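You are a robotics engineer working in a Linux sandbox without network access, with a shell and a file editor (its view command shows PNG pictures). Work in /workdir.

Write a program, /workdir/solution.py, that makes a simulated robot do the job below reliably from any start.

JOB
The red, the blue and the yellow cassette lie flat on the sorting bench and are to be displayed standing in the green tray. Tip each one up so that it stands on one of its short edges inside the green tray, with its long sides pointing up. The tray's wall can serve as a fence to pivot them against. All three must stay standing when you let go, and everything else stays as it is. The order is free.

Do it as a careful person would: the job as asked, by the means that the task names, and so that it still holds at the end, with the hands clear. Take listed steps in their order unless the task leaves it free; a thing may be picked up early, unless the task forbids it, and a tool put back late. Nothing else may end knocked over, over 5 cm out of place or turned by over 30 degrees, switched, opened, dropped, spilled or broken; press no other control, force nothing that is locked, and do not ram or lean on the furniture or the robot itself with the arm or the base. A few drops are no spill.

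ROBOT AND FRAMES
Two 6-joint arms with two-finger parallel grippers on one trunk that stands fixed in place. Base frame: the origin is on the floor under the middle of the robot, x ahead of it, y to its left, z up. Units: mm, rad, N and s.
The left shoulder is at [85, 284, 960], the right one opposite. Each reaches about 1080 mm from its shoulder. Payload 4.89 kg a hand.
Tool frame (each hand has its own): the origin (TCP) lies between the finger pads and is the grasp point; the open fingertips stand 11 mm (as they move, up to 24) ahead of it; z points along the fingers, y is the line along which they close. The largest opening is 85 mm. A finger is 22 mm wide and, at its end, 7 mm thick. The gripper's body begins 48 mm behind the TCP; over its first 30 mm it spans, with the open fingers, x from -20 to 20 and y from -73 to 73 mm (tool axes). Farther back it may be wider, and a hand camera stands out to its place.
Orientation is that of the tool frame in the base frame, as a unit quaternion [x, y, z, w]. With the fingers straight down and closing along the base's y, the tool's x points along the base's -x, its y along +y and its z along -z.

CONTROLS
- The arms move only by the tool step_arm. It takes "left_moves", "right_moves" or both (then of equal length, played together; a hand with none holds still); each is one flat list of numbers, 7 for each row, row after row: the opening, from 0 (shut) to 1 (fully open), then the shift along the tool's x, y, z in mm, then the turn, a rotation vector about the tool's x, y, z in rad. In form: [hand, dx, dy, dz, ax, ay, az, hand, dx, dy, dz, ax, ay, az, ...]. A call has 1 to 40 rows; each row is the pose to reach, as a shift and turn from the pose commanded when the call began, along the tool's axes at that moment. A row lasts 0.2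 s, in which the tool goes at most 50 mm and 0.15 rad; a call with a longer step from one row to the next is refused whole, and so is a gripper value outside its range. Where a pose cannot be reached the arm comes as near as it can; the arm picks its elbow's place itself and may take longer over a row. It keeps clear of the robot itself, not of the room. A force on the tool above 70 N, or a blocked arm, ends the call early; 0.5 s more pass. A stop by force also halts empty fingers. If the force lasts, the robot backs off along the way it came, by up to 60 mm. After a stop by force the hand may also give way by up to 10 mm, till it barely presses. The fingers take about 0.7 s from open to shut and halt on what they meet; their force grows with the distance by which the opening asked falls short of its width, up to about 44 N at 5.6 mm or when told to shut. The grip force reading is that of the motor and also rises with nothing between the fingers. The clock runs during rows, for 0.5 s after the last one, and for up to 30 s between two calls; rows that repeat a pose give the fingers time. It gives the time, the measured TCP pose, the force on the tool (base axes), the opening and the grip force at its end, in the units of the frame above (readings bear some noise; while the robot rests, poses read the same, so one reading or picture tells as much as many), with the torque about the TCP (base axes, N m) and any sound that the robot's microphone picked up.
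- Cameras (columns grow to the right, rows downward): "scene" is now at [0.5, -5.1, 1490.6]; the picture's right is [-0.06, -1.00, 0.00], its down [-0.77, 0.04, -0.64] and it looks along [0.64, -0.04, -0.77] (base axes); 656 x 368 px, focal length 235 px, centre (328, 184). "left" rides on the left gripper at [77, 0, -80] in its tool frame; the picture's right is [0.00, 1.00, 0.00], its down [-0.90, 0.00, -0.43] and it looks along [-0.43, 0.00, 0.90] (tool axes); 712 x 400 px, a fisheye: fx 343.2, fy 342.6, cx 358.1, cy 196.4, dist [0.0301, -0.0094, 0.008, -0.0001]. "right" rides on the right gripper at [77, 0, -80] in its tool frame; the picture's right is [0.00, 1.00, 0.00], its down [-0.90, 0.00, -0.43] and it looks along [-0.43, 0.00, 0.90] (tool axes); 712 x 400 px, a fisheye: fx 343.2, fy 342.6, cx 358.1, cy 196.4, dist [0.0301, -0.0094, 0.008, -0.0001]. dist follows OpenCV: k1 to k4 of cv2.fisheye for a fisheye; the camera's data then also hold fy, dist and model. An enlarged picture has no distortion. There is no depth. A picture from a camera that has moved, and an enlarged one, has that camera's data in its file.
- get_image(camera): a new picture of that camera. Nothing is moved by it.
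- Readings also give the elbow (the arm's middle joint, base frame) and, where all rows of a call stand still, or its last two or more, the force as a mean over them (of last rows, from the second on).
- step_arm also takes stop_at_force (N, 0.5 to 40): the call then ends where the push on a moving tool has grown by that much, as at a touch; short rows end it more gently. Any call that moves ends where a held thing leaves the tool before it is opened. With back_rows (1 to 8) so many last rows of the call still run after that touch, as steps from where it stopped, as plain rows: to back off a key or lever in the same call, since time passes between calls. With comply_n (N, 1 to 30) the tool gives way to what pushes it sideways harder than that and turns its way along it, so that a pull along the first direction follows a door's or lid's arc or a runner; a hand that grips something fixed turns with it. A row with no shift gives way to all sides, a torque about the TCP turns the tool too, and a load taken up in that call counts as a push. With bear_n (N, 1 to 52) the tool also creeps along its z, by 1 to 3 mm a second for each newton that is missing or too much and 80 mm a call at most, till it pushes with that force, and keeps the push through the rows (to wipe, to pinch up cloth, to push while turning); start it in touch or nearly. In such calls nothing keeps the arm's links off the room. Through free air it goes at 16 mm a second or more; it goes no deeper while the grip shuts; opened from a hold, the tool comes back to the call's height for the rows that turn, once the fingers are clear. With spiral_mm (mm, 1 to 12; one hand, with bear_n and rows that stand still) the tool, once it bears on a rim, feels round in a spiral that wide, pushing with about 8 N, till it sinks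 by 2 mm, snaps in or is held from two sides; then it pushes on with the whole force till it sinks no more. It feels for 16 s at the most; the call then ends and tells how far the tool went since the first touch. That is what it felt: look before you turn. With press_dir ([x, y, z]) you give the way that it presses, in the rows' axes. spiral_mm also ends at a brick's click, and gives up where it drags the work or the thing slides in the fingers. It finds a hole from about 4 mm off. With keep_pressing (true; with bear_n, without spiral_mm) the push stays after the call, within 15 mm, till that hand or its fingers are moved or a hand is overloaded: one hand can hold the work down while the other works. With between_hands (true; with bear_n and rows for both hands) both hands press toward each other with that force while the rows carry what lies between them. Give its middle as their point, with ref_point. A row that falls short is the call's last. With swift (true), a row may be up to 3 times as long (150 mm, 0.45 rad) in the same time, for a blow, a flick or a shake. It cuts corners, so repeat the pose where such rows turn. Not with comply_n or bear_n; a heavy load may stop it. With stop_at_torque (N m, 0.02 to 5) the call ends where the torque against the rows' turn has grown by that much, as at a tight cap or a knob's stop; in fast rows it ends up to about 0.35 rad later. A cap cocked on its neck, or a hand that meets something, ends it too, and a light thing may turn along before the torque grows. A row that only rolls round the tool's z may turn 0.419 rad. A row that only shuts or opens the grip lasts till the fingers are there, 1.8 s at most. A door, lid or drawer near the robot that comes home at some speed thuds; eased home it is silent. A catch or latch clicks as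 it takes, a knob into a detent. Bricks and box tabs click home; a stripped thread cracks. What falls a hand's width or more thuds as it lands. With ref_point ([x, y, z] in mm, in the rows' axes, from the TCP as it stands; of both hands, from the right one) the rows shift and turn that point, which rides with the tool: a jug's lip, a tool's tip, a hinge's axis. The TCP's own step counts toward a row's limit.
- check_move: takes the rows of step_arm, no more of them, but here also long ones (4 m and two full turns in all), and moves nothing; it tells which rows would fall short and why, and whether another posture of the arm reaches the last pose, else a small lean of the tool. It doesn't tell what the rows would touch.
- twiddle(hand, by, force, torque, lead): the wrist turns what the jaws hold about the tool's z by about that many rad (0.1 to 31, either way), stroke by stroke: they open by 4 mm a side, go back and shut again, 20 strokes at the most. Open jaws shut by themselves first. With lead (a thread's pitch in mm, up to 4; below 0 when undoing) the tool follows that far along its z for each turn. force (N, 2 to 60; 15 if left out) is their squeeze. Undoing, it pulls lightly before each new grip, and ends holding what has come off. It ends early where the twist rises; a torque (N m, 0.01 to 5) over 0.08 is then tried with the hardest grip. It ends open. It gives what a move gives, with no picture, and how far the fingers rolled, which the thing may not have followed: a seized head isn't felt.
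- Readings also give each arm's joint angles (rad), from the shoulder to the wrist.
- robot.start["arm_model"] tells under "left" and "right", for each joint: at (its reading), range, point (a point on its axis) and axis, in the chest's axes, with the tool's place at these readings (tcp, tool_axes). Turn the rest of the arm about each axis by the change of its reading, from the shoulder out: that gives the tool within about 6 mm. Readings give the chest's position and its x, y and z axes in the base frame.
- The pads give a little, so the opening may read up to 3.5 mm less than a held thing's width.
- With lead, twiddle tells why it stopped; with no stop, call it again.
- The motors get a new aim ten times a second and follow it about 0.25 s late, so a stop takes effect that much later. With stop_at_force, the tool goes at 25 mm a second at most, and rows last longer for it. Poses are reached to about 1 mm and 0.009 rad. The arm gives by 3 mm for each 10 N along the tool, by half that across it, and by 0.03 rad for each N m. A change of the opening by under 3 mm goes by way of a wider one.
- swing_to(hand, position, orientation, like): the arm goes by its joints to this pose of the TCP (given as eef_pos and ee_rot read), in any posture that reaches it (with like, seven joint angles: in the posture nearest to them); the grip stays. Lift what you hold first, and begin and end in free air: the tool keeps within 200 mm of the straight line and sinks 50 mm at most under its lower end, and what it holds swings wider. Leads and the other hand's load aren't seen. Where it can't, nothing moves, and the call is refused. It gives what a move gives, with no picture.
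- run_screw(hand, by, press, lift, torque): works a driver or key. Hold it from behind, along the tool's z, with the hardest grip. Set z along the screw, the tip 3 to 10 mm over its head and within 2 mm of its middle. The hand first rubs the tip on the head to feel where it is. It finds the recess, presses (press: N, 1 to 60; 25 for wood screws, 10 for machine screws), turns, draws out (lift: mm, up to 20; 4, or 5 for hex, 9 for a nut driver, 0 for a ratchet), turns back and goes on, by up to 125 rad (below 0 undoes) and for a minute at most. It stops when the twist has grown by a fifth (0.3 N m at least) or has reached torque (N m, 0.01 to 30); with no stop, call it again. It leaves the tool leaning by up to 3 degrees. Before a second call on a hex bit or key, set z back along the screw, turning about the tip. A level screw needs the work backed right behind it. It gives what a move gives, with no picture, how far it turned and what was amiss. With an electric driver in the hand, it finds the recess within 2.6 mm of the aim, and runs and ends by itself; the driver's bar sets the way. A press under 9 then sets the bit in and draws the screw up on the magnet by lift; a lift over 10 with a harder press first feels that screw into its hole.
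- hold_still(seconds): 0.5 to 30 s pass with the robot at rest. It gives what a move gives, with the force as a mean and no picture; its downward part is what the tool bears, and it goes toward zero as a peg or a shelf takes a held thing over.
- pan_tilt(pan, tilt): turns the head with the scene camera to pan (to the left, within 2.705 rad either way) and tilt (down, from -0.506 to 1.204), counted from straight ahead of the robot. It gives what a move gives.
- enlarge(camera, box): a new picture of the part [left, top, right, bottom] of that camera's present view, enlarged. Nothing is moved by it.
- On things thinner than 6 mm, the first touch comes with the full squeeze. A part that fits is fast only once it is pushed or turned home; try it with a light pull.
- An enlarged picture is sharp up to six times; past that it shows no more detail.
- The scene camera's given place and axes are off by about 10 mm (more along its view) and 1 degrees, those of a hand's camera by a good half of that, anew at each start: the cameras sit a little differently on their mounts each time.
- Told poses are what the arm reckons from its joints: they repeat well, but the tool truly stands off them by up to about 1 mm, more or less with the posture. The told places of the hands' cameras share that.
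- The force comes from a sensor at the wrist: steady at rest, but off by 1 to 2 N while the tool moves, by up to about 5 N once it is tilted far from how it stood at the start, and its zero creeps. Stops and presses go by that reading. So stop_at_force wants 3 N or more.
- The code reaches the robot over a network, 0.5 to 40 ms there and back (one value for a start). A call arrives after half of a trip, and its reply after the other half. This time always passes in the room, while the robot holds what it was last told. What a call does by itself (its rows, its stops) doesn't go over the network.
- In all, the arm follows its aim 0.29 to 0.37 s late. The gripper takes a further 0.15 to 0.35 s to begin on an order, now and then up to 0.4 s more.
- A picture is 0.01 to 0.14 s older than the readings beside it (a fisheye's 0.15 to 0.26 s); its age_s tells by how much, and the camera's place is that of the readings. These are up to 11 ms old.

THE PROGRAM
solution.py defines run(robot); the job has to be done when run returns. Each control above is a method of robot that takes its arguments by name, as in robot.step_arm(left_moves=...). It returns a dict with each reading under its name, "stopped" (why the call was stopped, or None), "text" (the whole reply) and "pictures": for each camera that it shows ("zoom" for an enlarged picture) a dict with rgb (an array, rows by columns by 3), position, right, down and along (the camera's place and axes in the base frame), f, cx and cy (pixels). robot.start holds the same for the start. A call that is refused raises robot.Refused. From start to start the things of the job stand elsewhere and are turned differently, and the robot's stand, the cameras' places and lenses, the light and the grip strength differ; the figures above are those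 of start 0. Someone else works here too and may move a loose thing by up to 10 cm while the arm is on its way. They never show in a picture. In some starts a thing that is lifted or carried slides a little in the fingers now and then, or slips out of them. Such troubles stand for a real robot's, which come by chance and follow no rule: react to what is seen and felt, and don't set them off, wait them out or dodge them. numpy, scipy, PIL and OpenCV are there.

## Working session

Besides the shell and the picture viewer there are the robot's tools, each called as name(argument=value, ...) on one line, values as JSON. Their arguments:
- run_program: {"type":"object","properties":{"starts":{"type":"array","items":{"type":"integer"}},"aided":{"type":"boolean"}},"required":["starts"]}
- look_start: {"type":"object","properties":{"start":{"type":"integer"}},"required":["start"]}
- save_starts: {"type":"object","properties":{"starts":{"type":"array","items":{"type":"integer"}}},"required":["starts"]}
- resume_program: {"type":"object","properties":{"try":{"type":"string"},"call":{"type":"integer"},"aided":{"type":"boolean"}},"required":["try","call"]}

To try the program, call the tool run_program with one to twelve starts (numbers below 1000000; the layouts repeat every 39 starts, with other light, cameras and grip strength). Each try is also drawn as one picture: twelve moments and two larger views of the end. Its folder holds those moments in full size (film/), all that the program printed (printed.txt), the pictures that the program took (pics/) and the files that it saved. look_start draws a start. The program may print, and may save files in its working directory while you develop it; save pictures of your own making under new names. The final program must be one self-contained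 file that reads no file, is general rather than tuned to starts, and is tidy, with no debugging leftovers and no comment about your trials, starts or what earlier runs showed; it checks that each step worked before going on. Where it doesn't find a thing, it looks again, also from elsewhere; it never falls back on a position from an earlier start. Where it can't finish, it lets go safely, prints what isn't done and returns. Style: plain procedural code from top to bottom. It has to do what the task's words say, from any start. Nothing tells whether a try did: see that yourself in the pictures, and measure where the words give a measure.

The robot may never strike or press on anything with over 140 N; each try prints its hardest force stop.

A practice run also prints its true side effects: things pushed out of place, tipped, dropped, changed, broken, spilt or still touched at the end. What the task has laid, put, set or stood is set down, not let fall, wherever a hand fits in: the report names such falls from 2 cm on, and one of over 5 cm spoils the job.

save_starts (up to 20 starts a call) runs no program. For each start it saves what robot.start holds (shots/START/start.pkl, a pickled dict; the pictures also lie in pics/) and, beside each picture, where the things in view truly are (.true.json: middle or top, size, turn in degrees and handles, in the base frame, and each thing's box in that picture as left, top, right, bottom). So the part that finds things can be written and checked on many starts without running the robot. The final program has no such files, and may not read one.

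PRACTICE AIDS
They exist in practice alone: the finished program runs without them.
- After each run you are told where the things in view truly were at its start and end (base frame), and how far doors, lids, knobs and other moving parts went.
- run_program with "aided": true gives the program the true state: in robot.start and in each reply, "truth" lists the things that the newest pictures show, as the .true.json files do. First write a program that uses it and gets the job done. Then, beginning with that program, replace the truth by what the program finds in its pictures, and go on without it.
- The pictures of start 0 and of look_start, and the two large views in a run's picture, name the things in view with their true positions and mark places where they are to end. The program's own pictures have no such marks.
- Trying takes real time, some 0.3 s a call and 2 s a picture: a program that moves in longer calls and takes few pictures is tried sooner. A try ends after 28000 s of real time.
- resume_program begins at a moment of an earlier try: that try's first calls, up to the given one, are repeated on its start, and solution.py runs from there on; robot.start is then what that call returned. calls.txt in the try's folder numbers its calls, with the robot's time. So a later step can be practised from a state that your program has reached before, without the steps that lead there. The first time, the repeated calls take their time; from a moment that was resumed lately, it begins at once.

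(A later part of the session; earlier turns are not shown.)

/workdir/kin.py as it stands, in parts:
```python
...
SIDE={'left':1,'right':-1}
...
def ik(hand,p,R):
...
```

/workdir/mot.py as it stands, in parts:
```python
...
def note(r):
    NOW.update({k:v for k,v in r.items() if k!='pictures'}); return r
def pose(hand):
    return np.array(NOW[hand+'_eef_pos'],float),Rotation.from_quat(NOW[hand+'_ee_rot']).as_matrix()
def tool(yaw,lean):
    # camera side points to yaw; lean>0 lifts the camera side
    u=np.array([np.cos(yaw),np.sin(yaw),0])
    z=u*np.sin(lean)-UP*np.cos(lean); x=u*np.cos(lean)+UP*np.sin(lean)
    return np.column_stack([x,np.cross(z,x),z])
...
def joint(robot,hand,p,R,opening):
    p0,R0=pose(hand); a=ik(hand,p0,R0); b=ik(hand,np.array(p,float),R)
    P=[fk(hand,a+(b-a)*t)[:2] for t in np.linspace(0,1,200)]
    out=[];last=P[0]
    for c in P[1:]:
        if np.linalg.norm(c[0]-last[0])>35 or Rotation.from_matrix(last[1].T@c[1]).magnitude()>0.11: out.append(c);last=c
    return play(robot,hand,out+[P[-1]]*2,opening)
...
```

View /workdir/v/c2.png

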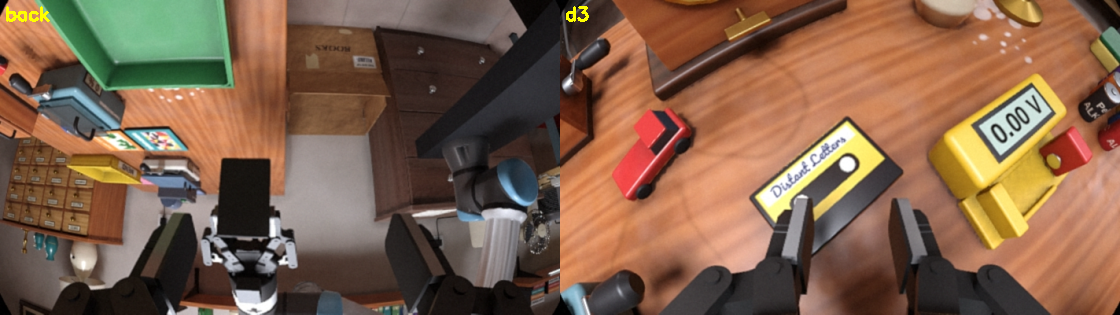

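```bash
cd /workdir && cat > e4.py <<'E'
def run(robot):
    note(robot.start)
    out={'start':dict(robot.start),'views':[]}
    def shot(h,kind):
        r=robot.get_image(camera=h); p=r['pictures'][h]
        out['views'].append(dict(p,hand=h,kind=kind,tool=pose(h),truth=r['truth']))
    for h in ('left','right'):
        joint(robot,h,[480,SIDE[h]*520,1130],tool(np.pi,0),85)
    for h in ('left','right'):
        s=SIDE[h]
        for k in range(6):
            joint(robot,h,[660+35*(-1)**k,s*(500-95*k),1090],tool(np.pi,np.radians(8)),85); shot(h,'near')
        for k in range(4):
            joint(robot,h,[880+35*(-1)**k,s*(30+95*k),1070],tool(-s*0.55,np.radians(38)),85); shot(h,'far')
        cs=[t for v in out['views'] for t in v['truth'] if t['name']=='cassette']
        c=min(cs,key=lambda t:np.hypot(t['centre'][0]-300,t['centre'][1]-s*420))['centre']
        joint(robot,h,[700,s*350,1070],tool(np.pi,0),85)
        for dy,z in ((-1.3,930),(0,990),(1.3,930)):
            R=tool(np.pi+dy,np.radians(10))
            p=np.array([c[0],c[1],z])-25*R[:,0]
            if ik(h,p,R) is not None:
                joint(robot,h,p,R,85); shot(h,'cal')
        joint(robot,h,[480,s*520,1130],tool(np.pi,0),85)
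    pickle.dump(out,open('survey.pkl','wb'))
E
cat kin.py mot.py e4.py > solution.py; python3 - <<'E'
exec(open('/workdir/solution.py').read())
np.set_printoptions(precision=2,suppress=True)
for h in ('left','right'):
    s=SIDE[h]
    for k in range(6): print(ik(h,np.array([660+35*(-1)**k,s*(500-95*k),1090]),tool(np.pi,np.radians(8))))
    for k in range(4): print(ik(h,np.array([880+35*(-1)**k,s*(30+95*k),1070]),tool(-s*0.55,np.radians(38))))
E
```

```text
[-0.32  0.41  1.18  1.46  1.61 -0.32]
[-0.2   0.22  1.43  1.51  1.6  -0.2 ]
[-0.04  0.42  1.16  1.44  1.58 -0.04]
[0.12 0.31 1.32 1.49 1.55 0.12]
[0.24 0.57 0.93 1.37 1.54 0.24]
[0.4  0.53 1.01 1.4  1.52 0.39]
[0.24 0.82 0.87 2.33 1.38 2.89]
[0.12 0.56 1.32 2.5  1.31 2.8 ]
[-0.02  0.66  1.14  2.39  1.23  2.68]
[-0.16  0.46  1.45  2.44  1.16  2.54]
[-0.32  0.41  1.18  1.46  1.61 -0.32]
[-0.2   0.22  1.43  1.51  1.6  -0.2 ]
[-0.04  0.42  1.16  1.44  1.58 -0.04]
[0.12 0.31 1.32 1.49 1.55 0.12]
[0.24 0.57 0.93 1.37 1.54 0.24]
[0.4  0.53 1.01 1.4  1.52 0.39]
[0.24 0.82 0.87 2.33 1.38 2.89]
[0.12 0.56 1.32 2.5  1.31 2.8 ]
[-0.02  0.66  1.14  2.39  1.23  2.68]
[-0.16  0.46  1.45  2.44  1.16  2.54]
```

run_program(starts=[0,3,4,8,10,20,21,30,31,37], aided=true)

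```text
start 0: the program ran to its end; ended at 85 s after 58 calls; force stops 0; side effects: none; picture: runs/007_start0/film.png
truly, at the start (base frame, mm): cassette middle [729.0, 489.0, 806.0], turned -68.0 degrees; sell tray top [701.0, 20.0, 804.0], turned -75.0 degrees; cassette middle [757.0, -252.0, 806.0], turned -153.0 degrees; cassette middle [903.0, 26.0, 806.0], turned -83.0 degrees; tray middle [701.0, 20.0, 825.0], turned -75.0 degrees; hinged disc case lid middle [934.0, 430.0, 809.0], turned to -0.0 degrees (shut 0.0, open 120.0); hinged disc case middle [935.0, 430.0, 804.0], turned -90.0 degrees; battery tester contact slider middle [937.0, -275.0, 837.0], slid to 0.0 (shut 0.0, open 13.0); battery middle [900.0, -390.0, 825.0], turned -33.0 degrees; battery middle [900.0, -426.0, 825.0], turned -56.0 degrees
truly, at the end (base frame, mm): cassette middle [729.0, 489.0, 806.0], turned -68.0 degrees; sell tray top [701.0, 20.0, 804.0], turned -75.0 degrees; cassette middle [757.0, -252.0, 806.0], turned -153.0 degrees; cassette middle [903.0, 26.0, 806.0], turned -83.0 degrees
truly, parts that move: hinged disc case lid turns from 0 (shut) to 120 (open) degrees: -0 at the start, -0 to -0 on the way, -0 at the end; battery tester contact slider slides from 0 (shut) to 13 (open) mm: 0 at the start, 0 to 0 on the way, 0 at the end; disc cleaner crank turns from 0 (shut) to 360 (open) degrees: 0 at the start, 0 to 0 on the way, 0 at the end; disc cleaner lid turns from 0 (shut) to 100 (open) degrees: -0 at the start, -0 to -0 on the way, -0 at the end; cassette rewinder lid turns from 0 (shut) to 100 (open) degrees: -0 at the start, -0 to -0 on the way, -0 at the end; cassette rewinder crank turns from 0 (shut) to 360 (open) degrees: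 0 at the start, 0 to 0 on the way, 0 at the end; music box lid turns from 0 (shut) to 100 (open) degrees: -0 at the start, -0 to -0 on the way, -0 at the end; music box crank turns from 0 (shut) to 360 (open) degrees: 0 at the start, 0 to 0 on the way, 0 at the end

start 3: the program ran to its end; ended at 85 s after 56 calls; force stops 0; side effects: none; picture: runs/007_start3/film.png
truly, at the start (base frame, mm): cassette middle [731.0, 230.0, 806.0], turned 164.0 degrees; sell tray top [733.0, 20.0, 804.0], turned 93.0 degrees; cassette middle [841.0, -190.0, 806.0], turned 100.0 degrees; cassette middle [1086.0, -161.0, 806.0], turned -164.0 degrees; tray middle [733.0, 20.0, 825.0], turned 93.0 degrees; battery tester contact slider middle [937.0, -275.0, 837.0], slid to 0.0 (shut 0.0, open 13.0); battery middle [900.0, -390.0, 825.0], turned -33.0 degrees; battery middle [900.0, -426.0, 825.0], turned -56.0 degrees; battery tester middle [960.0, -240.0, 825.0], turned -90.0 degrees; battery middle [940.0, -390.0, 825.0], turned -71.0 degrees; battery middle [900.0, -462.0, 825.0], turned -47.0 degrees; battery middle [940.0, -426.0, 825.0], turned -59.0 degrees
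truly, at the end (base frame, mm): cassette middle [731.0, 230.0, 806.0], turned 164.0 degrees; sell tray top [733.0, 20.0, 804.0], turned 93.0 degrees; cassette middle [841.0, -190.0, 806.0], turned 100.0 degrees; cassette middle [1086.0, -161.0, 806.0], turned -164.0 degrees
truly, parts that move: battery tester contact slider slides from 0 (shut) to 13 (open) mm: 0 at the start, 0 to 0 on the way, 0 at the end; hinged disc case lid turns from 0 (shut) to 120 (open) degrees: -0 at the start, -0 to -0 on the way, -0 at the end; disc cleaner crank turns from 0 (shut) to 360 (open) degrees: 0 at the start, 0 to 0 on the way, 0 at the end; disc cleaner lid turns from 0 (shut) to 100 (open) degrees: -0 at the start, -0 to -0 on the way, -0 at the end; cassette rewinder lid turns from 0 (shut) to 100 (open) degrees: -0 at the start, -0 to -0 on the way, -0 at the end; cassette rewinder crank turns from 0 (shut) to 360 (open) degrees: 0 at the start, 0 to 0 on the way, 0 at the end; mantel clock winding key turns from 0 (shut) to 360 (open) degrees: 0 at the start, 0 to 0 on the way, 0 at the end; music box lid turns from 0 (shut) to 100 (open) degrees: -0 at the start, -0 to -0 on the way, -0 at the end

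start 4: the program ran to its end; ended at 87 s after 58 calls; force stops 0; side effects: none; picture: runs/007_start4/film.png
truly, at the start (base frame, mm): cassette middle [757.0, 188.0, 806.0], turned -132.0 degrees; sell tray top [735.0, -28.0, 804.0], turned 9.0 degrees; cassette middle [777.0, -397.0, 806.0], turned 111.0 degrees; cassette middle [1073.0, -217.0, 806.0], turned -121.0 degrees; tray middle [735.0, -28.0, 825.0], turned 9.0 degrees
truly, at the end (base frame, mm): cassette middle [757.0, 188.0, 806.0], turned -132.0 degrees; sell tray top [735.0, -28.0, 804.0], turned 9.0 degrees; cassette middle [777.0, -397.0, 806.0], turned 111.0 degrees; cassette middle [1073.0, -217.0, 806.0], turned -121.0 degrees
truly, parts that move: disc cleaner lid turns from 0 (shut) to 100 (open) degrees: -0 at the start, -0 to -0 on the way, -0 at the end; hinged disc case lid turns from 0 (shut) to 120 (open) degrees: -0 at the start, -0 to -0 on the way, -0 at the end; disc cleaner crank turns from 0 (shut) to 360 (open) degrees: 0 at the start, 0 to 0 on the way, 0 at the end; cassette rewinder lid turns from 0 (shut) to 100 (open) degrees: -0 at the start, -0 to -0 on the way, -0 at the end; cassette rewinder crank turns from 0 (shut) to 360 (open) degrees: 0 at the start, 0 to 0 on the way, 0 at the end; music box lid turns from 0 (shut) to 100 (open) degrees: -0 at the start, -0 to -0 on the way, -0 at the end; music box crank turns from 0 (shut) to 360 (open) degrees: 0 at the start, 0 to 0 on the way, 0 at the end; battery tester contact slider slides from 0 (shut) to 13 (open) mm: 0 at the start, 0 to 0 on the way, 0 at the end

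start 8: the program ran to its end; ended at 89 s after 58 calls; force stops 0; side effects: none; picture: runs/007_start8/film.png
truly, at the start (base frame, mm): cassette middle [735.0, 254.0, 806.0], turned -91.0 degrees; sell tray top [681.0, 51.0, 804.0], turned -94.0 degrees; cassette middle [815.0, -282.0, 806.0], turned -12.0 degrees; cassette middle [1072.0, -113.0, 806.0], turned -154.0 degrees; tray middle [681.0, 51.0, 825.0], turned -94.0 degrees; battery middle [900.0, -390.0, 825.0], turned -33.0 degrees; battery tester contact slider middle [937.0, -275.0, 837.0], slid to 0.0 (shut 0.0, open 13.0); battery middle [900.0, -426.0, 825.0], turned -56.0 degrees; battery middle [900.0, -462.0, 825.0], turned -47.0 degrees; battery middle [940.0, -390.0, 825.0], turned -71.0 degrees; battery middle [940.0, -426.0, 825.0], turned -59.0 degrees; battery tester middle [960.0, -240.0, 825.0], turned -90.0 degrees
truly, at the end (base frame, mm): cassette middle [735.0, 254.0, 806.0], turned -91.0 degrees; sell tray top [681.0, 51.0, 804.0], turned -94.0 degrees; cassette middle [815.0, -282.0, 806.0], turned -12.0 degrees; cassette middle [1072.0, -113.0, 806.0], turned -154.0 degrees
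truly, parts that move: battery tester contact slider slides from 0 (shut) to 13 (open) mm: 0 at the start, 0 to 0 on the way, 0 at the end; hinged disc case lid turns from 0 (shut) to 120 (open) degrees: -0 at the start, -0 to -0 on the way, -0 at the end; disc cleaner crank turns from 0 (shut) to 360 (open) degrees: 0 at the start, 0 to 0 on the way, 0 at the end; disc cleaner lid turns from 0 (shut) to 100 (open) degrees: -0 at the start, -0 to -0 on the way, -0 at the end; cassette rewinder lid turns from 0 (shut) to 100 (open) degrees: -0 at the start, -0 to -0 on the way, -0 at the end; cassette rewinder crank turns from 0 (shut) to 360 (open) degrees: 0 at the start, 0 to 0 on the way, 0 at the end; mantel clock winding key turns from 0 (shut) to 360 (open) degrees: 0 at the start, 0 to 0 on the way, 0 at the end; music box lid turns from 0 (shut) to 100 (open) degrees: -0 at the start, -0 to -0 on the way, -0 at the end

start 10: the program ran to its end; ended at 87 s after 58 calls; force stops 0; side effects: none; picture: runs/007_start10/film.png
truly, at the start (base frame, mm): cassette middle [768.0, 471.0, 806.0], turned 144.0 degrees; sell tray top [771.0, -151.0, 804.0], turned -93.0 degrees; cassette middle [686.0, -355.0, 806.0], turned 102.0 degrees; cassette middle [950.0, -141.0, 806.0], turned 7.0 degrees; tray middle [771.0, -151.0, 825.0], turned -93.0 degrees; hinged disc case lid middle [934.0, 380.0, 809.0], turned to -0.0 degrees (shut 0.0, open 120.0); cassette rewinder lid middle [977.0, 120.0, 879.0], turned to -0.0 degrees (shut 0.0, open 100.0); hinged disc case middle [935.0, 380.0, 804.0], turned -90.0 degrees; cassette rewinder middle [980.0, 120.0, 837.0], turned -90.0 degrees; battery tester contact slider middle [937.0,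 -325.0, 837.0], slid to 0.0 (shut 0.0, open 13.0); battery middle [900.0, -440.0, 825.0], turned -33.0 degrees
truly, at the end (base frame, mm): cassette middle [768.0, 471.0, 806.0], turned 144.0 degrees; sell tray top [771.0, -151.0, 804.0], turned -93.0 degrees; cassette middle [686.0, -355.0, 806.0], turned 102.0 degrees; cassette middle [950.0, -141.0, 806.0], turned 7.0 degrees
truly, parts that move: hinged disc case lid turns from 0 (shut) to 120 (open) degrees: -0 at the start, -0 to -0 on the way, -0 at the end; cassette rewinder lid turns from 0 (shut) to 100 (open) degrees: -0 at the start, -0 to -0 on the way, -0 at the end; battery tester contact slider slides from 0 (shut) to 13 (open) mm: 0 at the start, 0 to 0 on the way, 0 at the end; disc cleaner lid turns from 0 (shut) to 100 (open) degrees: -0 at the start, -0 to -0 on the way, -0 at the end; disc cleaner crank turns from 0 (shut) to 360 (open) degrees: 0 at the start, 0 to 0 on the way, 0 at the end; cassette rewinder crank turns from 0 (shut) to 360 (open) degrees: 0 at the start, 0 to 0 on the way, 0 at the end; mantel clock winding key turns from 0 (shut) to 360 (open) degrees: 0 at the start, 0 to 0 on the way, 0 at the end; music box lid turns from 0 (shut) to 100 (open) degrees: -0 at the start, -0 to -0 on the way, -0 at the end

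start 20: the program ran to its end; ended at 85 s after 58 calls; force stops 0; side effects: none; picture: runs/007_start20/film.png
truly, at the start (base frame, mm): cassette middle [683.0, 364.0, 806.0], turned -140.0 degrees; sell tray top [767.0, -34.0, 804.0], turned 85.0 degrees; cassette middle [697.0, -260.0, 806.0], turned -179.0 degrees; cassette middle [1097.0, -201.0, 806.0], turned -75.0 degrees; tray middle [767.0, -34.0, 825.0], turned 85.0 degrees; battery tester contact slider middle [937.0, -325.0, 837.0], slid to 0.0 (shut 0.0, open 13.0); battery middle [900.0, -440.0, 825.0], turned -33.0 degrees; battery middle [900.0, -476.0, 825.0], turned -56.0 degrees; battery middle [900.0, -512.0, 825.0], turned -47.0 degrees; battery middle [940.0, -440.0, 825.0], turned -71.0 degrees
truly, at the end (base frame, mm): cassette middle [683.0, 364.0, 806.0], turned -140.0 degrees; sell tray top [767.0, -34.0, 804.0], turned 85.0 degrees; cassette middle [697.0, -260.0, 806.0], turned -179.0 degrees; cassette middle [1097.0, -201.0, 806.0], turned -75.0 degrees
truly, parts that move: battery tester contact slider slides from 0 (shut) to 13 (open) mm: 0 at the start, 0 to 0 on the way, 0 at the end; disc cleaner lid turns from 0 (shut) to 100 (open) degrees: -0 at the start, -0 to -0 on the way, -0 at the end; disc cleaner crank turns from 0 (shut) to 360 (open) degrees: 0 at the start, 0 to 0 on the way, 0 at the end; hinged disc case lid turns from 0 (shut) to 120 (open) degrees: -0 at the start, -0 to -0 on the way, -0 at the end; cassette rewinder lid turns from 0 (shut) to 100 (open) degrees: -0 at the start, -0 to -0 on the way, -0 at the end; cassette rewinder crank turns from 0 (shut) to 360 (open) degrees: 0 at the start, 0 to 0 on the way, 0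 at the end; mantel clock winding key turns from 0 (shut) to 360 (open) degrees: 0 at the start, 0 to 0 on the way, 0 at the end; music box lid turns from 0 (shut) to 100 (open) degrees: -0 at the start, -0 to -0 on the way, -0 at the end

start 21: the program ran to its end; ended at 90 s after 58 calls; force stops 0; side effects: none; picture: runs/007_start21/film.png
truly, at the start (base frame, mm): cassette middle [934.0, 289.0, 806.0], turned 111.0 degrees; sell tray top [715.0, 204.0, 804.0], turned -82.0 degrees; cassette middle [561.0, -21.0, 806.0], turned 9.0 degrees; cassette middle [877.0, -163.0, 806.0], turned -148.0 degrees; battery middle [573.0, -205.0, 825.0], turned -78.0 degrees; battery middle [547.0, -231.0, 825.0], turned -101.0 degrees; battery middle [601.0, -233.0, 825.0], turned -116.0 degrees; battery middle [522.0, -256.0, 825.0], turned -92.0 degrees; battery middle [576.0, -259.0, 825.0], turned -104.0 degrees; battery tester contact slider middle [680.0, -150.0, 837.0], slid to 0.0 (shut 0.0, open 13.0); battery middle [550.0, -284.0, 825.0], turned -68.0 degrees; tray middle [715.0, 204.0, 825.0], turned -82.0 degrees; battery tester middle [721.0, -141.0, 825.0], turned -135.0 degrees; sponge middle [502.0, -346.0, 816.0]; candlestick middle [679.0, -382.0, 877.0], turned -135.0 degrees; china owl middle [792.0, -311.0, 854.0], turned -135.0 degrees
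truly, at the end (base frame, mm): cassette middle [934.0, 289.0, 806.0], turned 111.0 degrees; sell tray top [715.0, 204.0, 804.0], turned -82.0 degrees; cassette middle [561.0, -21.0, 806.0], turned 9.0 degrees; cassette middle [877.0, -163.0, 806.0], turned -148.0 degrees; sponge middle [502.0, -346.0, 816.0]; candlestick middle [679.0, -382.0, 877.0], turned -135.0 degrees; battery middle [550.0, -284.0, 825.0], turned -68.0 degrees; battery middle [522.0, -256.0, 825.0], turned -92.0 degrees; book middle [795.0, -510.0, 866.0], turned -42.0 degrees; battery middle [576.0, -259.0, 825.0], turned -104.0 degrees; book middle [790.0, -513.0, 842.0], turned -47.0 degrees; battery middle [547.0, -231.0, 825.0], turned -101.0 degrees; battery middle [601.0, -233.0, 825.0], turned -116.0 degrees; book middle [796.0, -511.0, 815.0], turned -45.0 degrees; battery middle [573.0, -205.0, 825.0], turned -78.0 degrees
truly, parts that move: battery tester contact slider slides from 0 (shut) to 13 (open) mm: 0 at the start, 0 to 0 on the way, 0 at the end; cassette rewinder lid turns from 0 (shut) to 100 (open) degrees: -0 at the start, -0 to -0 on the way, -0 at the end; cassette rewinder crank turns from 0 (shut) to 360 (open) degrees: 0 at the start, 0 to 0 on the way, 0 at the end; mantel clock winding key turns from 0 (shut) to 360 (open) degrees: 0 at the start, 0 to 0 on the way, 0 at the end; music box lid turns from 0 (shut) to 100 (open) degrees: -0 at the start, -0 to -0 on the way, -0 at the end; music box crank turns from 0 (shut) to 360 (open) degrees: 0 at the start, 0 to 0 on the way, 0 at the end; mantel clock second hand turns from 0 (shut) to 360 (open) degrees: 0 at the start, 0 to 0 on the way, 0 at the end; hinged disc case lid turns from 0 (shut) to 120 (open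) degrees: -0 at the start, -0 to -0 on the way, -0 at the end

start 30: the program ran to its end; ended at 85 s after 58 calls; force stops 0; side effects: none; picture: runs/007_start30/film.png
truly, at the start (base frame, mm): cassette middle [676.0, 395.0, 806.0], turned -81.0 degrees; sell tray top [751.0, 112.0, 804.0], turned -148.0 degrees; cassette middle [818.0, -136.0, 806.0], turned 111.0 degrees; cassette middle [1078.0, -165.0, 806.0], turned 69.0 degrees; tray middle [751.0, 112.0, 825.0], turned -148.0 degrees; hinged disc case lid middle [934.0, 380.0, 809.0], turned to -0.0 degrees (shut 0.0, open 120.0); hinged disc case middle [935.0, 380.0, 804.0], turned -90.0 degrees; battery tester contact slider middle [937.0, -325.0, 837.0], slid to 0.0 (shut 0.0, open 13.0); battery middle [900.0, -440.0, 825.0], turned -33.0 degrees; battery tester middle [960.0, -290.0, 825.0], turned -90.0 degrees; cassette rewinder lid middle [977.0, 120.0, 879.0], turned to -0.0 degrees (shut 0.0, open 100.0)
truly, at the end (base frame, mm): cassette middle [676.0, 395.0, 806.0], turned -81.0 degrees; sell tray top [751.0, 112.0, 804.0], turned -148.0 degrees; cassette middle [818.0, -136.0, 806.0], turned 111.0 degrees; cassette middle [1078.0, -165.0, 806.0], turned 69.0 degrees
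truly, parts that move: hinged disc case lid turns from 0 (shut) to 120 (open) degrees: -0 at the start, -0 to -0 on the way, -0 at the end; battery tester contact slider slides from 0 (shut) to 13 (open) mm: 0 at the start, 0 to 0 on the way, 0 at the end; cassette rewinder lid turns from 0 (shut) to 100 (open) degrees: -0 at the start, -0 to -0 on the way, -0 at the end; disc cleaner lid turns from 0 (shut) to 100 (open) degrees: -0 at the start, -0 to -0 on the way, -0 at the end; disc cleaner crank turns from 0 (shut) to 360 (open) degrees: 0 at the start, 0 to 0 on the way, 0 at the end; cassette rewinder crank turns from 0 (shut) to 360 (open) degrees: 0 at the start, 0 to 0 on the way, 0 at the end; music box lid turns from 0 (shut) to 100 (open) degrees: -0 at the start, -0 to -0 on the way, -0 at the end; music box crank turns from 0 (shut) to 360 (open) degrees: 0 at the start, 0 to 0 on the way, 0 at the end

start 31: the program ran to its end; ended at 89 s after 58 calls; force stops 0; side effects: none; picture: runs/007_start31/film.png
truly, at the start (base frame, mm): cassette middle [678.0, 368.0, 806.0], turned 173.0 degrees; sell tray top [720.0, 116.0, 804.0], turned -55.0 degrees; cassette middle [651.0, -303.0, 806.0], turned -147.0 degrees; cassette middle [1087.0, -213.0, 806.0], turned -18.0 degrees; tray middle [720.0, 116.0, 825.0], turned -55.0 degrees; cassette rewinder lid middle [977.0, 170.0, 879.0], turned to -0.0 degrees (shut 0.0, open 100.0); hinged disc case lid middle [934.0, 430.0, 809.0], turned to -0.0 degrees (shut 0.0, open 120.0); hinged disc case middle [935.0, 430.0, 804.0], turned -90.0 degrees; cassette rewinder middle [980.0, 170.0, 837.0], turned -90.0 degrees; cassette rewinder crank middle [1003.0, 65.0, 862.0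], turned to 0.0 degrees (shut 0.0, open 360.0); battery tester contact slider middle [937.0, -275.0, 837.0], slid to 0.0 (shut 0.0, open 13.0); battery middle [900.0, -390.0, 825.0], turned -33.0 degrees; disc cleaner crank middle [1003.0, 540.0, 855.0], turned to 0.0 degrees (shut 0.0, open 360.0); battery middle [900.0, -426.0, 825.0], turned -56.0 degrees; battery tester middle [960.0, -240.0, 825.0], turned -90.0 degrees; hinged disc case lid middle [1074.0, 430.0, 809.0], turned to -0.0 degrees (shut 0.0, open 120.0)
truly, at the end (base frame, mm): cassette middle [678.0, 368.0, 806.0], turned 173.0 degrees; sell tray top [720.0, 116.0, 804.0], turned -55.0 degrees; cassette middle [651.0, -303.0, 806.0], turned -147.0 degrees; cassette middle [1087.0, -213.0, 806.0], turned -18.0 degrees
truly, parts that move: cassette rewinder lid turns from 0 (shut) to 100 (open) degrees: -0 at the start, -0 to -0 on the way, -0 at the end; hinged disc case lid turns from 0 (shut) to 120 (open) degrees: -0 at the start, -0 to -0 on the way, -0 at the end; cassette rewinder crank turns from 0 (shut) to 360 (open) degrees: 0 at the start, 0 to 0 on the way, 0 at the end; battery tester contact slider slides from 0 (shut) to 13 (open) mm: 0 at the start, 0 to 0 on the way, 0 at the end; disc cleaner crank turns from 0 (shut) to 360 (open) degrees: 0 at the start, 0 to 0 on the way, 0 at the end; hinged disc case lid turns from 0 (shut) to 120 (open) degrees: -0 at the start, -0 to -0 on the way, -0 at the end; hinged disc case lid turns from 0 (shut) to 120 (open) degrees: -0 at the start, -0 to -0 on the way, -0 at the end; disc cleaner lid turns from 0 (shut) to 100 (open) degrees: -0 at the start, -0 to -0 on the way, -0 at the end

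start 37: the program ran to its end; ended at 86 s after 58 calls; force stops 0; side effects: none; picture: runs/007_start37/film.png
truly, at the start (base frame, mm): cassette middle [704.0, 389.0, 806.0], turned -99.0 degrees; sell tray top [731.0, 92.0, 804.0], turned 117.0 degrees; cassette middle [849.0, -271.0, 806.0], turned 96.0 degrees; cassette middle [1081.0, -199.0, 806.0], turned 18.0 degrees; tray middle [731.0, 92.0, 825.0], turned 117.0 degrees; cassette rewinder lid middle [977.0, 170.0, 879.0], turned to -0.0 degrees (shut 0.0, open 100.0); battery middle [900.0, -390.0, 825.0], turned -33.0 degrees; cassette rewinder middle [980.0, 170.0, 837.0], turned -90.0 degrees; battery middle [900.0, -426.0, 825.0], turned -56.0 degrees; battery middle [900.0, -462.0, 825.0], turned -47.0 degrees; battery tester contact slider middle [937.0, -275.0, 837.0], slid to 0.0 (shut 0.0, open 13.0); hinged disc case lid middle [934.0, 430.0, 809.0], turned to -0.0 degrees (shut 0.0, open 120.0); hinged disc case middle [935.0, 430.0, 804.0], turned -90.0 degrees; battery middle [940.0, -390.0, 825.0], turned -71.0 degrees; battery middle [940.0, -426.0, 825.0], turned -59.0 degrees; cassette rewinder crank middle [1003.0, 65.0, 862.0], turned to 0.0 degrees (shut 0.0, open 360.0)
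truly, at the end (base frame, mm): cassette middle [704.0, 389.0, 806.0], turned -99.0 degrees; sell tray top [731.0, 92.0, 804.0], turned 117.0 degrees; cassette middle [849.0, -271.0, 806.0], turned 96.0 degrees; cassette middle [1081.0, -199.0, 806.0], turned 18.0 degrees
truly, parts that move: cassette rewinder lid turns from 0 (shut) to 100 (open) degrees: -0 at the start, -0 to -0 on the way, -0 at the end; battery tester contact slider slides from 0 (shut) to 13 (open) mm: 0 at the start, 0 to 0 on the way, 0 at the end; hinged disc case lid turns from 0 (shut) to 120 (open) degrees: -0 at the start, -0 to -0 on the way, -0 at the end; cassette rewinder crank turns from 0 (shut) to 360 (open) degrees: 0 at the start, 0 to 0 on the way, 0 at the end; disc cleaner crank turns from 0 (shut) to 360 (open) degrees: 0 at the start, 0 to 0 on the way, 0 at the end; disc cleaner lid turns from 0 (shut) to 100 (open) degrees: -0 at the start, -0 to -0 on the way, -0 at the end; mantel clock winding key turns from 0 (shut) to 360 (open) degrees: 0 at the start, 0 to 0 on the way, 0 at the end; music box lid turns from 0 (shut) to 100 (open) degrees: -0 at the start, -0 to -0 on the way, -0 at the end
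```

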